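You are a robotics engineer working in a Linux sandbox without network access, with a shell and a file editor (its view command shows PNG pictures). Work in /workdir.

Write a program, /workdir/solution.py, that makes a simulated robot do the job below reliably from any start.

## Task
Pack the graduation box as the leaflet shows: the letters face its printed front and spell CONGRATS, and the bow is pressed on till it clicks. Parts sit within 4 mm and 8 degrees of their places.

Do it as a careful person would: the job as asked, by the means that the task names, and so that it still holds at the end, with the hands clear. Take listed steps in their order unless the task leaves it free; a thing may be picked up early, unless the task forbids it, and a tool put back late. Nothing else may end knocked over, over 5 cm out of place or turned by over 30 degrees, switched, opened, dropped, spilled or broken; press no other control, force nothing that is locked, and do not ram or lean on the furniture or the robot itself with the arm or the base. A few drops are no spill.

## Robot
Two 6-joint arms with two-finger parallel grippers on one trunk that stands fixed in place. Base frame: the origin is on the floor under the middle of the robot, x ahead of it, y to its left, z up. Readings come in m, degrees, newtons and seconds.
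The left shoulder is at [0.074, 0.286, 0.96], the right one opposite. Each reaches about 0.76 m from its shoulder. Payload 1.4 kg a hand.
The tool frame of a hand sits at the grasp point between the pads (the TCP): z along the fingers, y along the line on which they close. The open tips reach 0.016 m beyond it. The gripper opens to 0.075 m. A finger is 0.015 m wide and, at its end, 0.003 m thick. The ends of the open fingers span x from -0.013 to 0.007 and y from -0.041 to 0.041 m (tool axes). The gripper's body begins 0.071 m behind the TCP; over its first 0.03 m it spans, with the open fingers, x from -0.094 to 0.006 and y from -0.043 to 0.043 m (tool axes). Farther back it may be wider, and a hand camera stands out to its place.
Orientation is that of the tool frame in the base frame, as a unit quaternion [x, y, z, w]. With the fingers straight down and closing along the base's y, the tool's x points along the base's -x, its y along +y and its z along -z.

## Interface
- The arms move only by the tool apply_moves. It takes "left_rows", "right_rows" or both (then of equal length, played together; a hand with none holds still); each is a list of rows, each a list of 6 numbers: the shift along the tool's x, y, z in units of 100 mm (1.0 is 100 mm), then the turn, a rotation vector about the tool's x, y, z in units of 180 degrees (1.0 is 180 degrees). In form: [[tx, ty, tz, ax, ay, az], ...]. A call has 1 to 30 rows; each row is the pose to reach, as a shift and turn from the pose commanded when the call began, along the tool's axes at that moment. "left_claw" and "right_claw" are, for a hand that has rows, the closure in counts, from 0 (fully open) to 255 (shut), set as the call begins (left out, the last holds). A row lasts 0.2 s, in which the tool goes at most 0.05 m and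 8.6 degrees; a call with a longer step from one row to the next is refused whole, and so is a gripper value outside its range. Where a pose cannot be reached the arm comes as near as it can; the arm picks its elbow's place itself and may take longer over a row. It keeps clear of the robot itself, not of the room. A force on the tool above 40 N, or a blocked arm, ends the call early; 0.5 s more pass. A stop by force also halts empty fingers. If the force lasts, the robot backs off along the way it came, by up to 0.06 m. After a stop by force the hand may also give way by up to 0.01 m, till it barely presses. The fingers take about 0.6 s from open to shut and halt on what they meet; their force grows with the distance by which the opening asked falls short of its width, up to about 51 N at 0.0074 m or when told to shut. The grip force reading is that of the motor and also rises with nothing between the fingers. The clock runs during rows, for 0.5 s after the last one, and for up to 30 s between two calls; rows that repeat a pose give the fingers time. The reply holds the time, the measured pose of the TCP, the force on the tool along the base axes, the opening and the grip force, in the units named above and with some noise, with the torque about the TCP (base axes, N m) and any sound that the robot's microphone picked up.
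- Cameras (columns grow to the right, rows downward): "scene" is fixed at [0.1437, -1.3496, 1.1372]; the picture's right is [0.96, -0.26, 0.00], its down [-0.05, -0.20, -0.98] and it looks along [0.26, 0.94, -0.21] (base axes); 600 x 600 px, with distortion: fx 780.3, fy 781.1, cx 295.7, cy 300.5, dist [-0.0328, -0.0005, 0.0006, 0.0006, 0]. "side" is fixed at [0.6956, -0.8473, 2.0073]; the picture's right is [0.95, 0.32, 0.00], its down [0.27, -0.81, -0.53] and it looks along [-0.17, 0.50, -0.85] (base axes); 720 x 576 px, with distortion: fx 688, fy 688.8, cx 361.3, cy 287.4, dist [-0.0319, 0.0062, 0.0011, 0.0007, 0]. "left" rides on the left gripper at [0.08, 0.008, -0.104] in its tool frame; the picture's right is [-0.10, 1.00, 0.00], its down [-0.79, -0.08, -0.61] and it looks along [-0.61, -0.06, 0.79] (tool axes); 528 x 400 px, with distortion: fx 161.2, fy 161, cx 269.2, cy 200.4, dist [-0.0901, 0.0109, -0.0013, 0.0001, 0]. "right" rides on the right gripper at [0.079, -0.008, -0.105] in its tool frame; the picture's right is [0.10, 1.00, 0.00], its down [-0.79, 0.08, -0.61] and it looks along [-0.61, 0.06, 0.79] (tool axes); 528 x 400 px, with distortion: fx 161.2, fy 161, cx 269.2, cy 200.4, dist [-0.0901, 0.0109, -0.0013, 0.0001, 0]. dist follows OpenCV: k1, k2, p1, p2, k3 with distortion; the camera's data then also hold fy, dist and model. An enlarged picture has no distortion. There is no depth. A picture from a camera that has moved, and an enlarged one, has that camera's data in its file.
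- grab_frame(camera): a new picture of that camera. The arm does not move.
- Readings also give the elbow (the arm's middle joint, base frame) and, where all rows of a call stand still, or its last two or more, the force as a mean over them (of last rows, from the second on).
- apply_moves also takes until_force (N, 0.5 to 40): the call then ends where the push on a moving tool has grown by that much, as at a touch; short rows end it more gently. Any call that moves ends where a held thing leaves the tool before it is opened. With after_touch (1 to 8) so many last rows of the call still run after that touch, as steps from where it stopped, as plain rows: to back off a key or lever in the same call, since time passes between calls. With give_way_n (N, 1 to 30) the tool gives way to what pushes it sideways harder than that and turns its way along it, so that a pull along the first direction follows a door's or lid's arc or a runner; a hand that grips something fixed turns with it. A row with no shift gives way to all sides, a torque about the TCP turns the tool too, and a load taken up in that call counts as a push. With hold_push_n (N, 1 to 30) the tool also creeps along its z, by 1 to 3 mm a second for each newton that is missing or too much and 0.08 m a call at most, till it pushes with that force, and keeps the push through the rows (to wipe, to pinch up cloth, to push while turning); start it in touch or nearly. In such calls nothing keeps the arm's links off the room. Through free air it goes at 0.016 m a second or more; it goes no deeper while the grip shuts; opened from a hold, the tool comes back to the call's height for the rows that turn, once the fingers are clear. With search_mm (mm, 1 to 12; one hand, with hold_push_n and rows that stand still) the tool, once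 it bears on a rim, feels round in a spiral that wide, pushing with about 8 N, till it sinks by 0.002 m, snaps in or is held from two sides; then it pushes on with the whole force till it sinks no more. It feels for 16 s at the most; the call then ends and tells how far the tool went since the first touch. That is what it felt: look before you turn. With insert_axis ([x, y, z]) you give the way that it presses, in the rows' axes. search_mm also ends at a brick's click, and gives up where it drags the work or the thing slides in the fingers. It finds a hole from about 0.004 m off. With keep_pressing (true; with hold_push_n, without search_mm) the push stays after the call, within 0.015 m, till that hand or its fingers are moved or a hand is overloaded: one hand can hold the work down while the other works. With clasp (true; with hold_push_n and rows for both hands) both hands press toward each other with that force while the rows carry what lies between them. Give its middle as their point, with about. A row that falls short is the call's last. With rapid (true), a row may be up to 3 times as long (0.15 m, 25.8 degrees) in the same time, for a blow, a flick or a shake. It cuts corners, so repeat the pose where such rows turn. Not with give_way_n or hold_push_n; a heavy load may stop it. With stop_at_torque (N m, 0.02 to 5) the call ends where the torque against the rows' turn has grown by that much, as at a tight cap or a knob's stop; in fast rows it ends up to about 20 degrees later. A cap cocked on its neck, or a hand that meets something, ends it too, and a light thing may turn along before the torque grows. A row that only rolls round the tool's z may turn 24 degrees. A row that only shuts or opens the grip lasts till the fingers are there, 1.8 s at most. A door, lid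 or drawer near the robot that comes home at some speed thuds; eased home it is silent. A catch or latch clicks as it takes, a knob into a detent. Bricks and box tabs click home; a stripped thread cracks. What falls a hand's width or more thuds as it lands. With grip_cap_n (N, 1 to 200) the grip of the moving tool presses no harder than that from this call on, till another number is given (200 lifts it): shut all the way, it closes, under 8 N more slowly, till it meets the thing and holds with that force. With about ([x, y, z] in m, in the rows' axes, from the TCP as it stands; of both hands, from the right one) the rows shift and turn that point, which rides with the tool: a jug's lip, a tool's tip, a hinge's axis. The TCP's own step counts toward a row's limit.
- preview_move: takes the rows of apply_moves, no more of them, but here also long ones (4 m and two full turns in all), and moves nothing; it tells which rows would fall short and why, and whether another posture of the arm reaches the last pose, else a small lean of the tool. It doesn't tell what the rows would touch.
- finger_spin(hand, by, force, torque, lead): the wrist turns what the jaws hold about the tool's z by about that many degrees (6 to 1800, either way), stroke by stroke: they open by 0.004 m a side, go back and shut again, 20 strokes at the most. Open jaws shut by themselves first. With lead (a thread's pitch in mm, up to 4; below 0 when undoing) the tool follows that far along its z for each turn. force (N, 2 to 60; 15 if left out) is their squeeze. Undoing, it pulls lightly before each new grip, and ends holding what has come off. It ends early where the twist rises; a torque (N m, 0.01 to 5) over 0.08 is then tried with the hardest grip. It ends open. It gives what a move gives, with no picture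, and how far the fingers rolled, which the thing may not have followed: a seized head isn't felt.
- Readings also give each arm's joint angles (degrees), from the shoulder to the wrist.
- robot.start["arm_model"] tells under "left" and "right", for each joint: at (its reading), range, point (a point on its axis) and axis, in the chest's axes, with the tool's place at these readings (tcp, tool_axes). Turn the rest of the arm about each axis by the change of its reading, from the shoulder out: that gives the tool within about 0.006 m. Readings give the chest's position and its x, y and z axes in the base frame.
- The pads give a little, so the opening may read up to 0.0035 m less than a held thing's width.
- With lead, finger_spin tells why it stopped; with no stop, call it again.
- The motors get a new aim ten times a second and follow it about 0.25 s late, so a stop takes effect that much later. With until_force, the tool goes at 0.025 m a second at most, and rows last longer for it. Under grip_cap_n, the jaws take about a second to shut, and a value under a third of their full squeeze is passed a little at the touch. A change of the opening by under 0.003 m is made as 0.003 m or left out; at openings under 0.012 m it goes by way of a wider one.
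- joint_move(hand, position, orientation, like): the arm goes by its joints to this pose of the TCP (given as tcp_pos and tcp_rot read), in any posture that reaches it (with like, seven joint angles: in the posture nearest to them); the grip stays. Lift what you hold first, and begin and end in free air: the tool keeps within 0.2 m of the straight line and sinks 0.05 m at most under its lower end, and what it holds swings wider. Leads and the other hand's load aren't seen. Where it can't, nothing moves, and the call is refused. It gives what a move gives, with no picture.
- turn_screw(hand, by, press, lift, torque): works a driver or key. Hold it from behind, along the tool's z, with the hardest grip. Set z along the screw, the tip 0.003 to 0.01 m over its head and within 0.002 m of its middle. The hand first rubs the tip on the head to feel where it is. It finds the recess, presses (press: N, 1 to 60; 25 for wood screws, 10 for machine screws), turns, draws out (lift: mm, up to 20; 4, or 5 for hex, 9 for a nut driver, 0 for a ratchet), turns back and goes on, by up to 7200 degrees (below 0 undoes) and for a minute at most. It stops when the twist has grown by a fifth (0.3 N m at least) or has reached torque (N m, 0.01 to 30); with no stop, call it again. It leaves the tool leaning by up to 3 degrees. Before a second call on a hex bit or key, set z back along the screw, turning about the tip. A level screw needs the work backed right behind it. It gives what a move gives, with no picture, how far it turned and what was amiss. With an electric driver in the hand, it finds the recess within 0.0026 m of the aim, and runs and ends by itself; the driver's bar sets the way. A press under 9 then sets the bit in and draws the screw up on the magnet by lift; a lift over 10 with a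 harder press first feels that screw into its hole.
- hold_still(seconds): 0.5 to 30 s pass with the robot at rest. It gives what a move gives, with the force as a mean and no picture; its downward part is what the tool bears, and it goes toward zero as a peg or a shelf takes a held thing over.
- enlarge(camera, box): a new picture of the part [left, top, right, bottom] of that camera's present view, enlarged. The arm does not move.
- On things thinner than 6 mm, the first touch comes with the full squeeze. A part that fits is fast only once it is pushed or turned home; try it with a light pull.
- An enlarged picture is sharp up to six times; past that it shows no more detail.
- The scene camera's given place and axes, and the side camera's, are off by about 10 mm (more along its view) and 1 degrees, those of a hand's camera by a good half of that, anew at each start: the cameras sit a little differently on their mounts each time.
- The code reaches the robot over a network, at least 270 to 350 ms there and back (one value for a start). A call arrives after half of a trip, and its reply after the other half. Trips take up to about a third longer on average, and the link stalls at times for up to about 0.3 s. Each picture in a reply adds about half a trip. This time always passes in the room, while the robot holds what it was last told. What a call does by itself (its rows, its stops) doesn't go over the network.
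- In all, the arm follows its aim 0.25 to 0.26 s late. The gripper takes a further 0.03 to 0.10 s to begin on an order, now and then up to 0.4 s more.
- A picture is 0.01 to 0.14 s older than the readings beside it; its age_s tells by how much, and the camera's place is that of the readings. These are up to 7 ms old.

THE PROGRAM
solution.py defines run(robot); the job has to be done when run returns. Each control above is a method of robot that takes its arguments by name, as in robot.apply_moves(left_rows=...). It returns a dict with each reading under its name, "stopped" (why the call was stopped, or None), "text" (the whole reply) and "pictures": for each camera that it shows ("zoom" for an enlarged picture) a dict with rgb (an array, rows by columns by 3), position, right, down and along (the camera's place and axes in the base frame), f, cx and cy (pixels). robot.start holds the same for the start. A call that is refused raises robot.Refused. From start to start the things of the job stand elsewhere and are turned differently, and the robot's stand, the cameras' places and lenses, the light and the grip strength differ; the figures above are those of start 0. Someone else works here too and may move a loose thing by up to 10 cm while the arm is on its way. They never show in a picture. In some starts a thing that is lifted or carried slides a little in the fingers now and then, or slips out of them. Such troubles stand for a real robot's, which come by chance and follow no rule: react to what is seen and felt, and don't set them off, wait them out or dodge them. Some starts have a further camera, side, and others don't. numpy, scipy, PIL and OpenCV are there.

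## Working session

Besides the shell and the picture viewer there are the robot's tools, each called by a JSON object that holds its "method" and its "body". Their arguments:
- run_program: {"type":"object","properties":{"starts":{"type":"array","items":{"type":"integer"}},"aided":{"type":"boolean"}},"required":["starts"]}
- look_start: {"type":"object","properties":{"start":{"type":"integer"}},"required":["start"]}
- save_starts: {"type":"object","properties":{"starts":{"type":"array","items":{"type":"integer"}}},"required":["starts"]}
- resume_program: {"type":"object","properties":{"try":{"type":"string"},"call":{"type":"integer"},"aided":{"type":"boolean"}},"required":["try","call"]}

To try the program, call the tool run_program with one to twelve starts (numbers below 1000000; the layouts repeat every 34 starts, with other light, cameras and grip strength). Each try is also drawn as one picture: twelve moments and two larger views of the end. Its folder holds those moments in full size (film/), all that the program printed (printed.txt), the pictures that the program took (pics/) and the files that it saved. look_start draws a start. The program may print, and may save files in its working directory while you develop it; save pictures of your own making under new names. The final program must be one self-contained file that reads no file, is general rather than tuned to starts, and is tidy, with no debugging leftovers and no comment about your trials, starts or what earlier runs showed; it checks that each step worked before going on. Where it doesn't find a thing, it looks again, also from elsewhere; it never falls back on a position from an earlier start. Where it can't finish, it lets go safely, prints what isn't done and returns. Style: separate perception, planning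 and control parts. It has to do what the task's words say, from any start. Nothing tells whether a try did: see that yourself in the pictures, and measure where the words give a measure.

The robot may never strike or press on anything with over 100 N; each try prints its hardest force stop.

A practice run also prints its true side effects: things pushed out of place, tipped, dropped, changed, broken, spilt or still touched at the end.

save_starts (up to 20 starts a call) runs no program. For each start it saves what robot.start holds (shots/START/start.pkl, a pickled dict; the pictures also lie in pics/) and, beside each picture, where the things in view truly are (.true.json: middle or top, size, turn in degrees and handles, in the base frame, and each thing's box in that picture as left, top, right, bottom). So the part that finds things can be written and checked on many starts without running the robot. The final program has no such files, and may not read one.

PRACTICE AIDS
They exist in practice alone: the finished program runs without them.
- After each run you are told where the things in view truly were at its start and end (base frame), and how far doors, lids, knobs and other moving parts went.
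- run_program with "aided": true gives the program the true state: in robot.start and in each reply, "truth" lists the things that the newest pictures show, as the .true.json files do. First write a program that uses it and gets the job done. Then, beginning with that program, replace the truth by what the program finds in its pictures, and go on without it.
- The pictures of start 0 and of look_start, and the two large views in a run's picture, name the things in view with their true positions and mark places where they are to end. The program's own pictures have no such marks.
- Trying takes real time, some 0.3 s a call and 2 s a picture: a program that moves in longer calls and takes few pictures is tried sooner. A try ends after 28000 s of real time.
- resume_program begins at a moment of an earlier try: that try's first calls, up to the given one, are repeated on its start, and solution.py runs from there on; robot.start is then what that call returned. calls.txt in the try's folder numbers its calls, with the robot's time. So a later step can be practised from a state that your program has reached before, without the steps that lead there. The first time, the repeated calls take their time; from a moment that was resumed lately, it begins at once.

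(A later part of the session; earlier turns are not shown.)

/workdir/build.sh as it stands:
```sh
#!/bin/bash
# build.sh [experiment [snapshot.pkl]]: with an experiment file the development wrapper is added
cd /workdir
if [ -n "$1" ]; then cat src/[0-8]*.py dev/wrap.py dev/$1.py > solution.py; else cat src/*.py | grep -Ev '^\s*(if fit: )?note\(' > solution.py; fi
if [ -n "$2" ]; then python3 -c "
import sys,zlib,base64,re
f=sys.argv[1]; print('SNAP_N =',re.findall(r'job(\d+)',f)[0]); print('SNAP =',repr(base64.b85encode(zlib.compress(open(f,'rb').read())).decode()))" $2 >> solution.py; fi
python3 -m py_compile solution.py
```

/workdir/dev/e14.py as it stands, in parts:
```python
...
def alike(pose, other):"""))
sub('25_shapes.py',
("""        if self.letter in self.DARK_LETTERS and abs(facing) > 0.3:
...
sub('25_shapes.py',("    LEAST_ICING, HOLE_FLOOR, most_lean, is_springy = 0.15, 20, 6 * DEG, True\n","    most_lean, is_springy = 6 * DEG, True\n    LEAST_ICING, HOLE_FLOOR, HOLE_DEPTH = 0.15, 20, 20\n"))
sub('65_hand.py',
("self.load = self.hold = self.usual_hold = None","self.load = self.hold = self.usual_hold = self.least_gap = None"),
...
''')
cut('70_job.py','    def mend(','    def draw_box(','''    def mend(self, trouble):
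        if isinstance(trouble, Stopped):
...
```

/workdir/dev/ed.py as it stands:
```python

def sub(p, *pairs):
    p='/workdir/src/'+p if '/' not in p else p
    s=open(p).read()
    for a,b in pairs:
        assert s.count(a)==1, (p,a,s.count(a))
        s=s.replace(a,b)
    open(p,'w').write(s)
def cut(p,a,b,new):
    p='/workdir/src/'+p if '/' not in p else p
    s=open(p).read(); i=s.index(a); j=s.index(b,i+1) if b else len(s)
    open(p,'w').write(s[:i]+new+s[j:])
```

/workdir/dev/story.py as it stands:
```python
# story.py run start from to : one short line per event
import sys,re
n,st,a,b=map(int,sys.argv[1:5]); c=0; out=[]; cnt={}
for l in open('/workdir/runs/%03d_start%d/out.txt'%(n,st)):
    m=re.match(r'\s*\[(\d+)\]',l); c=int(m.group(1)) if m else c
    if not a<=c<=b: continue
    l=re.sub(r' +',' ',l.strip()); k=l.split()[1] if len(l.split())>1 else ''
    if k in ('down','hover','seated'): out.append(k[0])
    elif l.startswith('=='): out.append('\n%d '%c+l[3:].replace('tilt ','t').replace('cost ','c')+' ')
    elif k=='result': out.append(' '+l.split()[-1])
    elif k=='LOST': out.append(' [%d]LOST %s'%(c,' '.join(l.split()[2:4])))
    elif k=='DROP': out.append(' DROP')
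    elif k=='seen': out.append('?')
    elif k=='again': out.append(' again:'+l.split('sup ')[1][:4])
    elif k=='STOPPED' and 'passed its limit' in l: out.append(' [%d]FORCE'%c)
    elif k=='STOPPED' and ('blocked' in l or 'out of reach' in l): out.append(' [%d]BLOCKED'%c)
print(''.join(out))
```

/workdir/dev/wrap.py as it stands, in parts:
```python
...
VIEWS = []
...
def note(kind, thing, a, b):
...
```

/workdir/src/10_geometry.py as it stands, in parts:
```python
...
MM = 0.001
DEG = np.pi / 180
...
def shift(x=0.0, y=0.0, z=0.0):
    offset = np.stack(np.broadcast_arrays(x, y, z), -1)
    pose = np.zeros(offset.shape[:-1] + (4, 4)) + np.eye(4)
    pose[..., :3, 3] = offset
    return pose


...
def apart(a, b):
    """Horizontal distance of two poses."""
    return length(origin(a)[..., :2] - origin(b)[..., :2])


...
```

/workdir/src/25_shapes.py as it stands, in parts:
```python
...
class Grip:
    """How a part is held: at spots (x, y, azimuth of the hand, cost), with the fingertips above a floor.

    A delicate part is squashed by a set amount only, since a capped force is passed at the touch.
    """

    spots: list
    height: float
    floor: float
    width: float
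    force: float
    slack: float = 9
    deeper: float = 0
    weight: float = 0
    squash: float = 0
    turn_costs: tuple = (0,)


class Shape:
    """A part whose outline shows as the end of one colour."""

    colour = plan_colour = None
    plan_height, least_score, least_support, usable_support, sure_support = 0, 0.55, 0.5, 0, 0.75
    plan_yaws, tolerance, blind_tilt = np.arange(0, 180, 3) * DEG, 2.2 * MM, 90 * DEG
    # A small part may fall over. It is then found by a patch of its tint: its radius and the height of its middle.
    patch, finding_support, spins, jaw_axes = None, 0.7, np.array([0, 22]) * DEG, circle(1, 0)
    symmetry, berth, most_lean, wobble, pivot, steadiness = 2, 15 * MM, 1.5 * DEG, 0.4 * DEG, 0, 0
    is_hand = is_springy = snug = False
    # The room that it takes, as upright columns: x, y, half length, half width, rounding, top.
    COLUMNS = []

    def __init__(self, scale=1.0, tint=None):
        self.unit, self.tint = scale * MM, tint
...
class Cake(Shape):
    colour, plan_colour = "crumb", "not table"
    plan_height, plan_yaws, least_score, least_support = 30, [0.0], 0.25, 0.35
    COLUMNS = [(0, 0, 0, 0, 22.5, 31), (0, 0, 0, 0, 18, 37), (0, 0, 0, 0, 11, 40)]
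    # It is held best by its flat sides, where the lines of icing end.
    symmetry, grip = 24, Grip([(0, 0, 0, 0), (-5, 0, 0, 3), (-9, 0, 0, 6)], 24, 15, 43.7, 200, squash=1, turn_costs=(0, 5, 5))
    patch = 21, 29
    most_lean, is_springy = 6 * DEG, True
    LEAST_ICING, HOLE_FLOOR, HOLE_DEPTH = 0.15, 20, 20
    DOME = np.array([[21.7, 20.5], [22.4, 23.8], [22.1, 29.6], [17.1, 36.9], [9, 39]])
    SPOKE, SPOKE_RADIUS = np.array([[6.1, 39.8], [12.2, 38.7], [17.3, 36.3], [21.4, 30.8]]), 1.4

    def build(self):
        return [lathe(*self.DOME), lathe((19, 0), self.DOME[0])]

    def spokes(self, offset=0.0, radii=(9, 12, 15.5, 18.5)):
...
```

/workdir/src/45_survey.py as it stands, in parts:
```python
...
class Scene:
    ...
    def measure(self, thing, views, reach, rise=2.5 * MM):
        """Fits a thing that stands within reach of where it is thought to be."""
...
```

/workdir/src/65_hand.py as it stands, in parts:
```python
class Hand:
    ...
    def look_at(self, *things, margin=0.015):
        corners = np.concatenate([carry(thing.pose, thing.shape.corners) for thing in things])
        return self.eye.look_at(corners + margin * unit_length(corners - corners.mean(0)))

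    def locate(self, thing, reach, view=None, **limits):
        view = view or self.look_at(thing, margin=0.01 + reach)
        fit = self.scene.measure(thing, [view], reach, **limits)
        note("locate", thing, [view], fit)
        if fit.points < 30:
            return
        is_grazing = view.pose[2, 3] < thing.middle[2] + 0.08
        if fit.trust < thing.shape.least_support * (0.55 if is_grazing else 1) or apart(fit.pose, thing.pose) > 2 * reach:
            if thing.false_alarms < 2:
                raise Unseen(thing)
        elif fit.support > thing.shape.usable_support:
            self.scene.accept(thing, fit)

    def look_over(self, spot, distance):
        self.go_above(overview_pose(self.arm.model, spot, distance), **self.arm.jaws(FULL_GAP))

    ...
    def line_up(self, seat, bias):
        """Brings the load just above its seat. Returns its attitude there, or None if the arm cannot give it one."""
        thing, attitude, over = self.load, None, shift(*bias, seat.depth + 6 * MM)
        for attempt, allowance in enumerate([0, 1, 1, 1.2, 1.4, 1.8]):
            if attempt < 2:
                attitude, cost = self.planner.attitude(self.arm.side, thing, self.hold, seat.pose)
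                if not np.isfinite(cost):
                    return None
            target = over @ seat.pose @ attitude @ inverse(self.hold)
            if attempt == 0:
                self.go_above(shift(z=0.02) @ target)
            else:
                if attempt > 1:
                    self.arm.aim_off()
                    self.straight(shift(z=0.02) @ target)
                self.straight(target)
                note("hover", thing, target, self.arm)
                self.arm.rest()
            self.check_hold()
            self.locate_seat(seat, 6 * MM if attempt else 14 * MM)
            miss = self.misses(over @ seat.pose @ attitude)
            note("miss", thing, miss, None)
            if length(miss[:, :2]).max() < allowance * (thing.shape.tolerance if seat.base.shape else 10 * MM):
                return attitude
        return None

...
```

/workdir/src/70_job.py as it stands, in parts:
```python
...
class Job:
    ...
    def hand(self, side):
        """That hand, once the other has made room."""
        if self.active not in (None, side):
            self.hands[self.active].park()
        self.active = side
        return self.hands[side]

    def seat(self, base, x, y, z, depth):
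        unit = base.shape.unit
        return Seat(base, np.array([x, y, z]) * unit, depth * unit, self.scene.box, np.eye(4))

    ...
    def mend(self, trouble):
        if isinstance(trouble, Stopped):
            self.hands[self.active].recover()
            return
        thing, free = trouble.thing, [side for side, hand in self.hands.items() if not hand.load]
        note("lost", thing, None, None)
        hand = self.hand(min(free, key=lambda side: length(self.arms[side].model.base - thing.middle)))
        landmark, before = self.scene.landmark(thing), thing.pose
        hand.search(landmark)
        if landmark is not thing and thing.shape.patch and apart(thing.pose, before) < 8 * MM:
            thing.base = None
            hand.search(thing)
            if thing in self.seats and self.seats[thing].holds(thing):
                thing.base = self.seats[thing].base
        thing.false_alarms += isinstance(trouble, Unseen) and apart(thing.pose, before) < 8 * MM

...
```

View /workdir/dev/g.png

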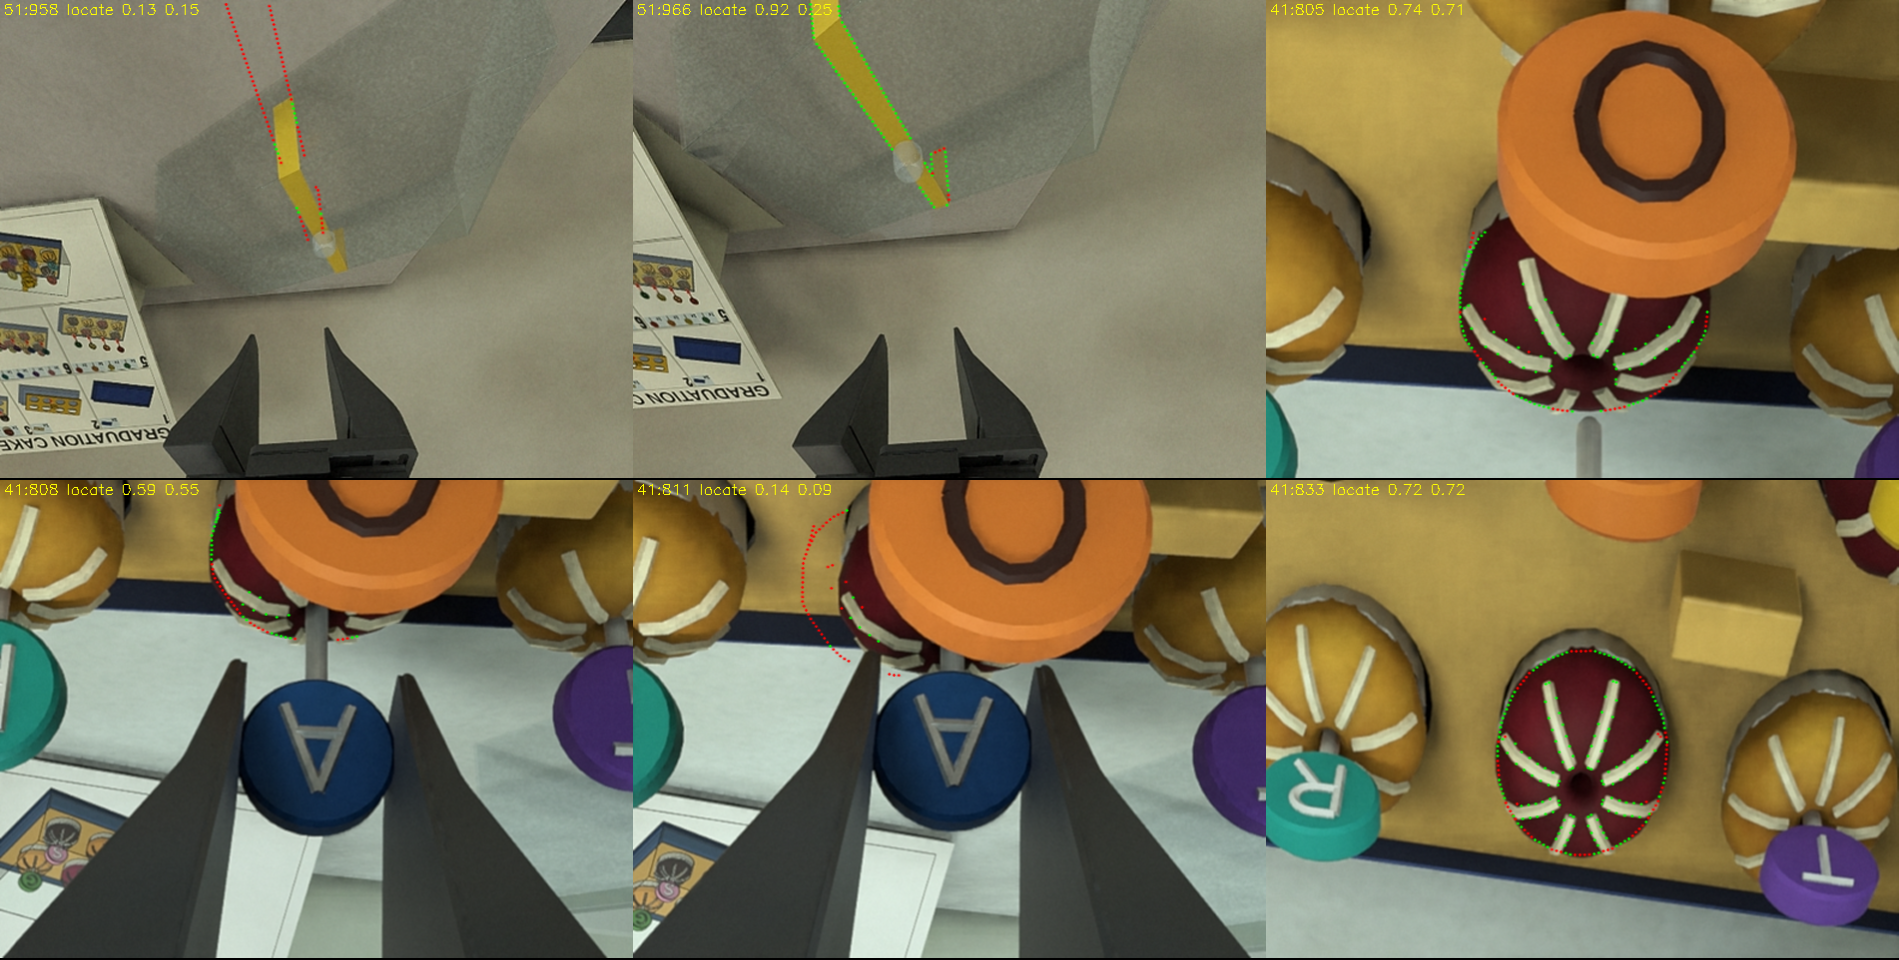

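```bash
cd /workdir/dev; python - <<'EOF'
from ed import *
sub('25_shapes.py',("    weight: float = 0\n    weight: float = 0\n","    weight: float = 0\n")) if open('/workdir/src/25_shapes.py').read().count("    weight: float = 0\n")==2 else None
sub('25_shapes.py',("    plan_yaws, tolerance, blind_tilt = np.arange(0, 180, 3) * DEG, 2.2 * MM, 90 * DEG\n","    plan_yaws, least_points, tolerance, blind_tilt = np.arange(0, 180, 3) * DEG, 30, 2.2 * MM, 90 * DEG\n"),
 ("    patch = 21, 29\n","    patch, least_points = (21, 29), 70\n"))
sub('65_hand.py',("        if fit.points < 30:\n            return\n","        if fit.points < thing.shape.least_points:\n            return\n"),
("""    def look_over(self, spot, distance):""","""    def sees(self, thing):
        \"\"\"Whether the thing shows plainly where it is thought to be.\"\"\"
        fit = self.scene.measure(thing, [self.look_at(thing)], 5 * MM)
        note("sees", thing, [VIEWS[-1]], fit)
        return fit.points > thing.shape.least_points and fit.trust > thing.shape.least_support + 0.1

    def look_over(self, spot, distance):"""),
("""        thing, attitude, over = self.load, None, shift(*bias, seat.depth + 6 * MM)
""","""        thing, attitude, planned_for, over = self.load, None, None, shift(*bias, seat.depth + 6 * MM)
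"""),
("""            if attempt < 2:
                attitude, cost""","""            if attempt < 2 or self.usual_hold is not planned_for:
                planned_for = self.usual_hold
                attitude, cost"""))
sub('70_job.py',("""        if landmark is not thing and thing.shape.patch and apart(thing.pose, before) < 8 * MM:
            thing.base = None
""","""        has_stayed = landmark is not thing and apart(thing.pose, before) < 8 * MM
        if has_stayed and thing.shape.patch and not (thing in self.scene.cakes and hand.sees(thing)):
            thing.base = None
"""))
EOF
grep -h "locate .*cake\|locate chocolate\|locate red velvet" ../runs/07[01]*/out.txt ../runs/06[468]*/out.txt | tr -s ' ' | awk '{for(i=1;i<=NF;i++) if($i=="n") print int($(i+1)/20)*20}' | sort -n | uniq -c | head -8;  cat ../runs/07[01]*/out.txt ../runs/06[468]*/out.txt | tr -s ' ' | grep "locate lemon\|locate chocolate\|locate red velvet"  | awk '{for(i=1;i<=NF;i++) if($i=="n") print int($(i+1)/20)*20}' | sort -n | uniq -c | head -8; grep -c weight ../src/25_shapes.py
```

```text
     10 0
      1 20
      7 40
      6 60
     10 80
     20 100
     28 120
     90 140
     11 0
      4 20
     15 40
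      9 60
     17 80
     36 100
     45 120
    146 140
2
```

```bash
cd /workdir; ./build.sh x7
```

```text
(no output)
```

{"method": "run_program", "body": {"starts": [35,37,73,76,43,45,47,48], "aided": true}}

```text
start 35: the program ran to its end; ended at 1546 s after 911 calls; force stops 0; side effects: none; picture: runs/072_start35/film.png
truly, at the start (base frame, m): graduation gift box middle [0.504, 0.026, 0.749], turned -91.0 degrees; card insert middle [0.62, -0.343, 0.754], turned 89.0 degrees; chocolate bite cake middle [0.414, 0.3, 0.756], turned 139.0 degrees; lemon bite cake middle [0.31, 0.128, 0.756], turned 105.0 degrees; red velvet bite cake middle [0.638, 0.05, 0.756], turned -74.0 degrees; lemon bite cake middle [0.523, 0.227, 0.756], turned -130.0 degrees; lemon bite cake middle [0.41, 0.559, 0.756], turned -138.0 degrees; red velvet bite cake middle [0.481, 0.482, 0.756], turned -82.0 degrees; lemon bite cake middle [0.489, 0.403, 0.756], turned -3.0 degrees; chocolate bite cake middle [0.325, 0.206, 0.756], turned 102.0 degrees; red letter pick middle [0.448, -0.302, 0.768], turned -92.0 degrees; orange letter pick middle [0.499, -0.354, 0.768], turned -92.0 degrees; yellow letter pick middle [0.451, -0.201, 0.768], turned -92.0 degrees; green letter pick middle [0.502, -0.253, 0.768], turned -92.0 degrees; teal letter pick middle [0.447, -0.352, 0.768], turned -92.0 degrees; blue letter pick middle [0.503, -0.202, 0.768], turned -92.0 degrees
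truly, at the end (base frame, m): graduation gift box middle [0.427, -0.002, 0.749], turned -67.0 degrees; card insert middle [0.426, -0.002, 0.758], turned 113.0 degrees; chocolate bite cake middle [0.429, -0.097, 0.76], turned 136.0 degrees; lemon bite cake middle [0.444, 0.037, 0.76], turned 75.0 degrees; red velvet bite cake middle [0.385, 0.013, 0.76], turned -136.0 degrees; lemon bite cake middle [0.408, -0.041, 0.76], turned 166.0 degrees; lemon bite cake middle [0.361, 0.069, 0.76], turned -180.0 degrees; red velvet bite cake middle [0.467, -0.017, 0.76], turned -150.0 degrees; lemon bite cake middle [0.491, -0.072, 0.76], turned -61.0 degrees; chocolate bite cake middle [0.423, 0.094, 0.76], turned 88.0 degrees; red letter pick middle [0.421, 0.093, 0.786], turned -65.0 degrees; orange letter pick middle [0.443, 0.036, 0.787], turned -68.0 degrees; yellow letter pick middle [0.466, -0.017, 0.786], turned -67.0 degrees; green letter pick middle [0.492, -0.071, 0.786], turned -68.0 degrees; teal letter pick middle [0.361, 0.067, 0.786], turned -69.0 degrees; blue letter pick middle [0.385, 0.011, 0.786], turned -67.0 degrees
[93] lost lemon cake; [856] lost lid; [906] snap']; DONE

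start 37: the program ran to its end; ended at 1565 s after 940 calls; force stops 0; side effects: none; picture: runs/072_start37/film.png
truly, at the start (base frame, m): graduation gift box middle [0.538, -0.024, 0.742], turned -86.0 degrees; card insert middle [0.673, -0.426, 0.747], turned -149.0 degrees; chocolate bite cake middle [0.688, 0.021, 0.75], turned -100.0 degrees; lemon bite cake middle [0.378, 0.496, 0.75], turned -88.0 degrees; red velvet bite cake middle [0.362, 0.048, 0.75], turned 63.0 degrees; lemon bite cake middle [0.683, 0.132, 0.75], turned 96.0 degrees; lemon bite cake middle [0.418, 0.285, 0.75], turned -112.0 degrees; red velvet bite cake middle [0.431, 0.378, 0.75], turned 80.0 degrees; lemon bite cake middle [0.449, 0.163, 0.75], turned 138.0 degrees; chocolate bite cake middle [0.556, 0.197, 0.75], turned 13.0 degrees; red letter pick middle [0.384, -0.328, 0.761], turned -92.0 degrees; orange letter pick middle [0.433, -0.378, 0.761], turned -92.0 degrees; yellow letter pick middle [0.389, -0.231, 0.761], turned -92.0 degrees; green letter pick middle [0.437, -0.281, 0.761], turned -92.0 degrees; teal letter pick middle [0.382, -0.376, 0.761], turned -92.0 degrees; blue letter pick middle [0.438, -0.232, 0.761], turned -92.0 degrees
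truly, at the end (base frame, m): graduation gift box middle [0.451, -0.022, 0.742], turned -87.0 degrees; card insert middle [0.451, -0.022, 0.751], turned -87.0 degrees; chocolate bite cake middle [0.423, -0.11, 0.753], turned -79.0 degrees; lemon bite cake middle [0.415, 0.064, 0.753], turned -156.0 degrees; red velvet bite cake middle [0.416, 0.005, 0.753], turned 71.0 degrees; lemon bite cake middle [0.421, -0.052, 0.753], turned 116.0 degrees; lemon bite cake middle [0.488, -0.107, 0.753], turned -154.0 degrees; red velvet bite cake middle [0.485, -0.048, 0.753], turned 24.0 degrees; lemon bite cake middle [0.481, 0.009, 0.753], turned 162.0 degrees; chocolate bite cake middle [0.477, 0.067, 0.753], turned -15.0 degrees; red letter pick middle [0.477, 0.068, 0.779], turned -87.0 degrees; orange letter pick middle [0.482, 0.009, 0.779], turned -87.0 degrees; yellow letter pick middle [0.485, -0.048, 0.779], turned -87.0 degrees; green letter pick middle [0.487, -0.106, 0.779], turned -87.0 degrees; teal letter pick middle [0.414, 0.064, 0.779], turned -88.0 degrees; blue letter pick middle [0.416, 0.005, 0.779], turned -87.0 degrees
[149] lost box; [935] snap']; DONE

start 73: the program ran to its end; ended at 1771 s after 1086 calls; force stops 0; side effects: none; picture: runs/072_start73/film.png
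truly, at the start (base frame, m): graduation gift box middle [0.631, 0.032, 0.746], turned -80.0 degrees; card insert middle [0.727, -0.306, 0.751], turned 148.0 degrees; chocolate bite cake middle [0.518, 0.574, 0.754], turned 174.0 degrees; lemon bite cake middle [0.535, 0.501, 0.754], turned -172.0 degrees; red velvet bite cake middle [0.457, 0.189, 0.754], turned -104.0 degrees; lemon bite cake middle [0.572, 0.288, 0.754], turned 79.0 degrees; lemon bite cake middle [0.477, 0.371, 0.754], turned 154.0 degrees; red velvet bite cake middle [0.642, 0.275, 0.754], turned -83.0 degrees; lemon bite cake middle [0.483, 0.274, 0.754], turned -76.0 degrees; chocolate bite cake middle [0.74, 0.236, 0.754], turned -148.0 degrees; red letter pick middle [0.476, -0.249, 0.766], turned -95.0 degrees; orange letter pick middle [0.525, -0.305, 0.766], turned -95.0 degrees; yellow letter pick middle [0.485, -0.149, 0.766], turned -95.0 degrees; green letter pick middle [0.533, -0.203, 0.766], turned -95.0 degrees; teal letter pick middle [0.471, -0.3, 0.766], turned -95.0 degrees; blue letter pick middle [0.537, -0.152, 0.766], turned -95.0 degrees
truly, at the end (base frame, m): graduation gift box middle [0.517, 0.031, 0.746], turned -91.0 degrees; card insert middle [0.516, 0.031, 0.755], turned -91.0 degrees; chocolate bite cake middle [0.55, 0.121, 0.758], turned 106.0 degrees; lemon bite cake middle [0.548, -0.061, 0.758], turned 113.0 degrees; red velvet bite cake middle [0.549, 0.001, 0.758], turned -157.0 degrees; lemon bite cake middle [0.481, 0.0, 0.758], turned 64.0 degrees; lemon bite cake middle [0.485, 0.122, 0.758], turned 126.0 degrees; red velvet bite cake middle [0.483, 0.062, 0.758], turned -114.0 degrees; lemon bite cake middle [0.55, 0.06, 0.758], turned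 -68.0 degrees; chocolate bite cake middle [0.48, -0.06, 0.758], turned -177.0 degrees; red letter pick middle [0.55, 0.121, 0.784], turned -91.0 degrees; orange letter pick middle [0.55, 0.061, 0.784], turned -91.0 degrees; yellow letter pick middle [0.549, 0.001, 0.784], turned -91.0 degrees; green letter pick middle [0.548, -0.062, 0.784], turned -91.0 degrees; teal letter pick middle [0.485, 0.121, 0.784], turned -91.0 degrees; blue letter pick middle [0.484, 0.062, 0.784], turned -92.0 degrees
[93] lost red velvet cake; [1081] snap']; DONE

start 76: the program ran to its end; ended at 1638 s after 916 calls; force stops 0; side effects: none; picture: runs/072_start76/film.png
truly, at the start (base frame, m): graduation gift box middle [0.585, -0.077, 0.754], turned -97.0 degrees; card insert middle [0.67, -0.402, 0.758], turned 97.0 degrees; chocolate bite cake middle [0.44, 0.011, 0.761], turned -55.0 degrees; lemon bite cake middle [0.348, 0.346, 0.761], turned -133.0 degrees; red velvet bite cake middle [0.468, 0.341, 0.761], turned 91.0 degrees; lemon bite cake middle [0.353, 0.033, 0.761], turned -147.0 degrees; lemon bite cake middle [0.412, 0.263, 0.761], turned -1.0 degrees; red velvet bite cake middle [0.511, 0.453, 0.761], turned -20.0 degrees; lemon bite cake middle [0.402, 0.114, 0.761], turned -101.0 degrees; chocolate bite cake middle [0.36, 0.192, 0.761], turned 31.0 degrees; red letter pick middle [0.39, -0.377, 0.772], turned -102.0 degrees; orange letter pick middle [0.429, -0.435, 0.772], turned -102.0 degrees; yellow letter pick middle [0.411, -0.281, 0.772], turned -102.0 degrees; green letter pick middle [0.45, -0.339, 0.772], turned -102.0 degrees; teal letter pick middle [0.379, -0.425, 0.772], turned -102.0 degrees; blue letter pick middle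 [0.46, -0.292, 0.772], turned -102.0 degrees
truly, at the end (base frame, m): graduation gift box middle [0.427, -0.079, 0.754], turned -85.0 degrees; card insert middle [0.426, -0.079, 0.762], turned 95.0 degrees; chocolate bite cake middle [0.451, 0.012, 0.765], turned -62.0 degrees; lemon bite cake middle [0.386, 0.005, 0.765], turned 163.0 degrees; red velvet bite cake middle [0.392, -0.053, 0.765], turned 28.0 degrees; lemon bite cake middle [0.456, -0.048, 0.765], turned -153.0 degrees; lemon bite cake middle [0.397, -0.11, 0.765], turned -77.0 degrees; red velvet bite cake middle [0.461, -0.105, 0.765], turned -77.0 degrees; lemon bite cake middle [0.466, -0.164, 0.765], turned -108.0 degrees; chocolate bite cake middle [0.402, -0.168, 0.765], turned 27.0 degrees; red letter pick middle [0.45, 0.012, 0.79], turned -85.0 degrees; orange letter pick middle [0.456, -0.047, 0.79], turned -85.0 degrees; yellow letter pick middle [0.461, -0.105, 0.79], turned -85.0 degrees; green letter pick middle [0.466, -0.163, 0.79], turned -85.0 degrees; teal letter pick middle [0.386, 0.005, 0.79], turned -85.0 degrees; blue letter pick middle [0.391, -0.052, 0.79], turned -85.0 degrees
[124] lost lemon cake; [865] lost lid; [911] snap']; DONE

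start 43: the program ran to its end; ended at 1753 s after 1058 calls; force stops 0; side effects: none; picture: runs/072_start43/film.png
truly, at the start (base frame, m): graduation gift box middle [0.588, 0.105, 0.744], turned -88.0 degrees; card insert middle [0.752, -0.272, 0.749], turned -59.0 degrees; chocolate bite cake middle [0.511, 0.412, 0.751], turned -68.0 degrees; lemon bite cake middle [0.485, 0.504, 0.751], turned 177.0 degrees; red velvet bite cake middle [0.736, 0.09, 0.751], turned -50.0 degrees; lemon bite cake middle [0.471, 0.572, 0.751], turned 12.0 degrees; lemon bite cake middle [0.396, 0.487, 0.751], turned 121.0 degrees; red velvet bite cake middle [0.626, 0.309, 0.751], turned -30.0 degrees; lemon bite cake middle [0.477, 0.306, 0.751], turned -171.0 degrees; chocolate bite cake middle [0.406, 0.28, 0.751], turned -22.0 degrees; red letter pick middle [0.452, -0.206, 0.763], turned -107.0 degrees; orange letter pick middle [0.488, -0.271, 0.763], turned -107.0 degrees; yellow letter pick middle [0.481, -0.108, 0.763], turned -107.0 degrees; green letter pick middle [0.518, -0.172, 0.763], turned -107.0 degrees; teal letter pick middle [0.437, -0.256, 0.763], turned -107.0 degrees; blue letter pick middle [0.532, -0.123, 0.763], turned -107.0 degrees
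truly, at the end (base frame, m): graduation gift box middle [0.474, 0.11, 0.744], turned -88.0 degrees; card insert middle [0.474, 0.111, 0.753], turned -87.0 degrees; chocolate bite cake middle [0.505, 0.203, 0.755], turned -109.0 degrees; lemon bite cake middle [0.442, 0.078, 0.755], turned 147.0 degrees; red velvet bite cake middle [0.44, 0.139, 0.755], turned -17.0 degrees; lemon bite cake middle [0.513, 0.021, 0.755], turned -61.0 degrees; lemon bite cake middle [0.435, 0.202, 0.755], turned 81.0 degrees; red velvet bite cake middle [0.51, 0.081, 0.755], turned -63.0 degrees; lemon bite cake middle [0.506, 0.142, 0.755], turned -154.0 degrees; chocolate bite cake middle [0.444, 0.018, 0.755], turned -65.0 degrees; red letter pick middle [0.504, 0.202, 0.782], turned -88.0 degrees; orange letter pick middle [0.506, 0.142, 0.782], turned -88.0 degrees; yellow letter pick middle [0.51, 0.081, 0.782], turned -88.0 degrees; green letter pick middle [0.511, 0.021, 0.782], turned -87.0 degrees; teal letter pick middle [0.437, 0.202, 0.782], turned -88.0 degrees; blue letter pick middle [0.439, 0.14, 0.782], turned -88.0 degrees
[1053] snap']; DONE

start 45: the program ran to its end; ended at 1643 s after 951 calls; force stops 0; side effects: none; picture: runs/072_start45/film.png
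truly, at the start (base frame, m): graduation gift box middle [0.597, -0.038, 0.752], turned -79.0 degrees; card insert middle [0.698, -0.374, 0.757], turned 3.0 degrees; chocolate bite cake middle [0.422, 0.196, 0.76], turned 11.0 degrees; lemon bite cake middle [0.393, 0.433, 0.76], turned 26.0 degrees; red velvet bite cake middle [0.361, 0.122, 0.76], turned -37.0 degrees; lemon bite cake middle [0.463, 0.007, 0.76], turned -176.0 degrees; lemon bite cake middle [0.387, 0.361, 0.76], turned 176.0 degrees; red velvet bite cake middle [0.495, 0.549, 0.76], turned -92.0 degrees; lemon bite cake middle [0.399, -0.075, 0.76], turned -148.0 degrees; chocolate bite cake middle [0.353, 0.533, 0.76], turned -29.0 degrees; red letter pick middle [0.359, -0.323, 0.771], turned -76.0 degrees; orange letter pick middle [0.419, -0.358, 0.771], turned -76.0 degrees; yellow letter pick middle [0.335, -0.229, 0.771], turned -76.0 degrees; green letter pick middle [0.396, -0.264, 0.771], turned -76.0 degrees; teal letter pick middle [0.371, -0.37, 0.771], turned -76.0 degrees; blue letter pick middle [0.384, -0.217, 0.771], turned -76.0 degrees
truly, at the end (base frame, m): graduation gift box middle [0.439, -0.04, 0.752], turned -56.0 degrees; card insert middle [0.439, -0.039, 0.761], turned -56.0 degrees; chocolate bite cake middle [0.462, -0.13, 0.763], turned -46.0 degrees; lemon bite cake middle [0.429, -0.081, 0.763], turned -48.0 degrees; red velvet bite cake middle [0.396, -0.033, 0.763], turned -34.0 degrees; lemon bite cake middle [0.514, -0.094, 0.763], turned 160.0 degrees; lemon bite cake middle [0.365, 0.015, 0.763], turned 101.0 degrees; red velvet bite cake middle [0.483, -0.046, 0.763], turned -160.0 degrees; lemon bite cake middle [0.449, 0.003, 0.763], turned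 -169.0 degrees; chocolate bite cake middle [0.417, 0.05, 0.763], turned -94.0 degrees; red letter pick middle [0.417, 0.05, 0.789], turned -56.0 degrees; orange letter pick middle [0.449, 0.003, 0.789], turned -56.0 degrees; yellow letter pick middle [0.482, -0.046, 0.789], turned -56.0 degrees; green letter pick middle [0.513, -0.094, 0.789], turned -57.0 degrees; teal letter pick middle [0.365, 0.015, 0.789], turned -56.0 degrees; blue letter pick middle [0.395, -0.034, 0.789], turned -56.0 degrees
[882] lost lid; [946] snap']; DONE

start 47: the program ran to its end; ended at 1423 s after 798 calls; force stops 0; side effects: none; picture: runs/072_start47/film.png
truly, at the start (base frame, m): graduation gift box middle [0.441, -0.05, 0.757], turned -87.0 degrees; card insert middle [0.515, -0.44, 0.762], turned -52.0 degrees; chocolate bite cake middle [0.381, 0.313, 0.764], turned -121.0 degrees; lemon bite cake middle [0.281, 0.464, 0.764], turned -143.0 degrees; red velvet bite cake middle [0.307, 0.103, 0.764], turned -80.0 degrees; lemon bite cake middle [0.293, 0.191, 0.764], turned -11.0 degrees; lemon bite cake middle [0.264, 0.35, 0.764], turned 25.0 degrees; red velvet bite cake middle [0.364, 0.413, 0.764], turned 3.0 degrees; lemon bite cake middle [0.575, -0.014, 0.764], turned 165.0 degrees; chocolate bite cake middle [0.518, 0.155, 0.764], turned -26.0 degrees; red letter pick middle [0.282, -0.32, 0.775], turned -103.0 degrees; orange letter pick middle [0.319, -0.377, 0.775], turned -103.0 degrees; yellow letter pick middle [0.303, -0.225, 0.775], turned -103.0 degrees; green letter pick middle [0.341, -0.283, 0.775], turned -103.0 degrees; teal letter pick middle [0.27, -0.366, 0.775], turned -103.0 degrees; blue letter pick middle [0.351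, -0.237, 0.775], turned -103.0 degrees
truly, at the end (base frame, m): graduation gift box middle [0.441, -0.05, 0.757], turned -87.0 degrees; card insert middle [0.442, -0.05, 0.765], turned -87.0 degrees; chocolate bite cake middle [0.468, 0.037, 0.768], turned -154.0 degrees; lemon bite cake middle [0.479, -0.134, 0.768], turned 101.0 degrees; red velvet bite cake middle [0.474, -0.078, 0.768], turned -153.0 degrees; lemon bite cake middle [0.471, -0.021, 0.768], turned -33.0 degrees; lemon bite cake middle [0.406, 0.033, 0.768], turned -20.0 degrees; red velvet bite cake middle [0.41, -0.024, 0.768], turned -64.0 degrees; lemon bite cake middle [0.413, -0.081, 0.768], turned -166.0 degrees; chocolate bite cake middle [0.415, -0.137, 0.768], turned -64.0 degrees; red letter pick middle [0.468, 0.037, 0.793], turned -87.0 degrees; orange letter pick middle [0.471, -0.021, 0.793], turned -86.0 degrees; yellow letter pick middle [0.475, -0.077, 0.793], turned -87.0 degrees; green letter pick middle [0.478, -0.134, 0.793], turned -86.0 degrees; teal letter pick middle [0.406, 0.033, 0.793], turned -87.0 degrees; blue letter pick middle [0.41, -0.024, 0.793], turned -87.0 degrees
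[122] lost chocolate cake; [793] snap']; DONE

start 48: the program ran to its end; ended at 1598 s after 945 calls; force stops 0; side effects: none; picture: runs/072_start48/film.png
truly, at the start (base frame, m): graduation gift box middle [0.543, -0.024, 0.751], turned -93.0 degrees; card insert middle [0.727, -0.397, 0.756], turned -22.0 degrees; chocolate bite cake middle [0.554, 0.35, 0.758], turned 71.0 degrees; lemon bite cake middle [0.405, 0.376, 0.758], turned 9.0 degrees; red velvet bite cake middle [0.394, 0.128, 0.758], turned -142.0 degrees; lemon bite cake middle [0.5, 0.265, 0.758], turned -178.0 degrees; lemon bite cake middle [0.55, 0.433, 0.758], turned -88.0 degrees; red velvet bite cake middle [0.405, 0.227, 0.758], turned -50.0 degrees; lemon bite cake middle [0.454, 0.459, 0.758], turned -169.0 degrees; chocolate bite cake middle [0.4, 0.054, 0.758], turned -24.0 degrees; red letter pick middle [0.39, -0.331, 0.77], turned -77.0 degrees; orange letter pick middle [0.452, -0.367, 0.77], turned -77.0 degrees; yellow letter pick middle [0.367, -0.234, 0.77], turned -77.0 degrees; green letter pick middle [0.429, -0.271, 0.77], turned -77.0 degrees; teal letter pick middle [0.402, -0.379, 0.77], turned -77.0 degrees; blue letter pick middle [0.418, -0.222, 0.77], turned -77.0 degrees
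truly, at the end (base frame, m): graduation gift box middle [0.448, -0.026, 0.751], turned -81.0 degrees; card insert middle [0.447, -0.025, 0.759], turned 99.0 degrees; chocolate bite cake middle [0.427, -0.118, 0.762], turned 32.0 degrees; lemon bite cake middle [0.401, 0.059, 0.762], turned -59.0 degrees; red velvet bite cake middle [0.483, -0.049, 0.762], turned -149.0 degrees; lemon bite cake middle [0.418, -0.058, 0.762], turned -180.0 degrees; lemon bite cake middle [0.474, 0.008, 0.762], turned -105.0 degrees; red velvet bite cake middle [0.41, -0.002, 0.762], turned -59.0 degrees; lemon bite cake middle [0.494, -0.108, 0.762], turned 106.0 degrees; chocolate bite cake middle [0.467, 0.068, 0.762], turned -14.0 degrees; red letter pick middle [0.467, 0.069, 0.788], turned -82.0 degrees; orange letter pick middle [0.475, 0.008, 0.788], turned -81.0 degrees; yellow letter pick middle [0.482, -0.049, 0.788], turned -82.0 degrees; green letter pick middle [0.494, -0.107, 0.788], turned -82.0 degrees; teal letter pick middle [0.401, 0.059, 0.788], turned -82.0 degrees; blue letter pick middle [0.41, 0.0, 0.788], turned -81.0 degrees
[940] snap']; DONE
```

```bash
cd /workdir/dev; python chk.py 71 72; for s in 35 37 73 76 43 45 47 48; do echo "== $s"; python story.py 72 $s 0 2000 | grep -vE " dh{1,3}s{1,2} True$" | cut -c1-150; done
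```

```text
start39 calls 826 moves 18 fails ['184', '539', '664', '688', '712'] False s 0.986 ins 0.3/0 cake 2.4/0 pick 462.9/44 BAD red le 461.1/44/87,orange 392.9/9/3,yellow 185.4/9/3
start41 calls 1071 moves 26 fails [] True s 0.964 ins 1.3/0 cake 2.8/0 pick 3.3/1
start51 calls 1126 moves 27 fails ['606', '995', '1038'] True s 0.950 ins 0.1/0 cake 2.2/0 pick 2.3/1
start86 calls 1027 moves 22 fails ['161', '384', '882', '936'] True s 0.964 ins 0.2/0 cake 1.8/0 pick 2.0/2
start35 calls 911 moves 24 fails ['810'] True s 0.978 ins 1.1/0 cake 3.1/0 pick 3.8/2
start37 calls 940 moves 25 fails ['200', '862'] True s 0.946 ins 0.1/0 cake 1.7/0 pick 1.7/1
start43 calls 1058 moves 26 fails ['179', '524', '610', '760', '984'] True s 0.996 ins 1.0/1 cake 2.9/0 pick 1.9/1
start45 calls 951 moves 23 fails ['293'] True s 0.939 ins 1.0/0 cake 1.6/0 pick 1.6/1
start47 calls 798 moves 20 fails [] True s 0.932 ins 1.1/0 cake 2.2/0 pick 2.2/1
start48 calls 945 moves 26 fails ['213', '866'] True s 0.964 ins 1.4/0 cake 3.5/0 pick 3.1/1
start73 calls 1086 moves 28 fails ['168', '307', '550', '762', '1012'] True s 0.986 ins 1.0/0 cake 2.6/0 pick 1.9/1
start76 calls 916 moves 24 fails [] True s 0.950 ins 1.0/0 cake 1.6/0 pick 1.7/0
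== 35

0 lemon cake left t4 c0.2 lean 0 hand 4 -> table lean 0  [93]LOST lemon cake? again:0.91
101 lemon cake left t4 c0.1 lean 0 hand 4 -> table lean 0 dhs
129 bow right t4 c0.6 lean 0 hand 4 -> table lean 0 dhs
155 box right t8 c0.2 d
449 pick C right t28 c1.7 dhhhhss True
756 pick T right t8 c0.1 d
783 lid left t52 c7.6 lean 0 hand 52 -> table lean 0 dhs False
810 lid left t12 c1.4 dhhhhs [856]LOST lid again:0.76
861 bow right t16 c0.6 dhs Trued
== 37

0 red velvet cake left t4 c0.2 lean 0 hand 4 -> table lean 0 dhs
116 bow right t12 c0.3 lean 0 hand 11 -> table lean 0 dhs
143 box right t12 c0.2  [149]LOST box again:1.00
154 insert right t40 c10.3 ddd
175 insert right t54 c8.8 lean 0 hand 54 -> table lean 0 dhs False
523 pick O right t24 c1.5 dhhhhhss True
807 pick C left t16 c0.6 d
837 lid left t48 c7.5 lean 0 hand 48 -> table lean 0 dhs False
893 bow right t16 c0.4 dhs Trued
== 73

0 red velvet cake left t12 c1.0 lean 0 hand 11 -> table lean 0  [93]LOST red velvet? again:0.89
101 bow left t16 c0.8 lean 0 hand 16 -> table lean 0 dhs
125 box left t24 c0.7 d
141 insert right t54 c12.4 lean 0 hand 54 -> table lean 0 dhs False
260 red velvet cake left t32 c2.1 dhhshs False
509 pick C right t16 c5.1 dhhss False
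642 pick N right t28 c3.5 dhhhhhss True
730 pick R right t16 c3.7 dhss False
807 pick A right t28 c3.0 dhhhhhss True
941 pick R left t12 c0.3 d
959 pick T left t28 c1.0 d
987 lid left t54 c10.1 lean 0 hand 54 -> table lean 0 dhs False
1043 bow left t28 c1.3 dhs Trued
== 76

0 chocolate cake left t16 c0.6 lean 0 hand 16 -> table lean 0 dhs
116 lemon cake right t8 c0.4 lean 0 hand 8 -> table lean 0  [124]LOST lemon cake? again:0.91
134 lemon cake right t8 c0.4 lean 0 hand 8 -> table lean 0 dhs
164 bow right t12 c0.5 lean 0 hand 11 -> table lean 0 dhs
189 box right t12 c0.3 d
596 pick G right t4 c0.3 dhhhhss True
798 pick A right t4 c0.4 d
825 lid left t20 c6.9 ddhs [865]LOST lid again:0.92
872 bow right t12 c0.2 dhs Trued
== 43

0 chocolate cake left t16 c0.7 lean 0 hand 16 -> table lean 0 dhs
117 bow left t24 c1.5 lean 0 hand 24 -> table lean 0 dhs
142 box left t16 c0.3 dd again:1.00 False
367 red velvet cake left t56 c10.5 dhhshs True
478 pick C right t28 c4.0 dhhhss False
570 pick O right t28 c4.0 dhhss False
644 pick N left t28 c4.7 ddhss True
728 pick R right t16 c2.3 dhss False
928 pick R left t4 c0.1 d
959 lid left t52 c7.6 lean 0 hand 52 -> table lean 0 dhs False
1015 bow left t24 c0.9 dhs Trued
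== 45

0 lemon cake left t16 c0.8 lean 0 hand 16 -> table lean 0 dhs
197 lemon cake left t16 c1.1 lean 0 hand 16 -> table lean 0 dhs
226 bow left t4 c0.1 lean 0 hand 4 -> table lean 0 dhs
251 box right t24 c0.6 d
269 insert right t48 c7.3 lean 0 hand 48 -> table lean 0 dhs False
848 lid left t20 c4.5 dhs [882]LOST lid again:0.20 again:0.19 again:0.22 again:0.17 again:0.38 again:0.17 again:0.49 again:0.27 again:0.94
903 bow left t20 c0.7 dhs Trued
== 47

114 chocolate cake left t16 c0.7  [122]LOST chocolate cake? again:0.90
690 pick N right t16 c0.5 d
751 bow right t16 c0.4 dhs Trued
== 48

0 chocolate cake left t4 c0.3 lean 0 hand 4 -> table lean 0 dhs
116 red velvet cake left t4 c0.6 lean 0 hand 4 -> table lean 0 dhs
145 bow right t4 c0.1 lean 0 hand 4 -> table lean 0 dhs
172 box right t12 c0.2 d
188 insert right t54 c8.8 lean 0 hand 54 -> table lean 0 dhs False
797 pick A right t12 c0.5 d
824 pick A right t12 c0.5 d
839 lid left t62 c14.4 lean 0 hand 62 -> table lean 0 dhs False
897 bow right t24 c1.5 dhs Trued
```

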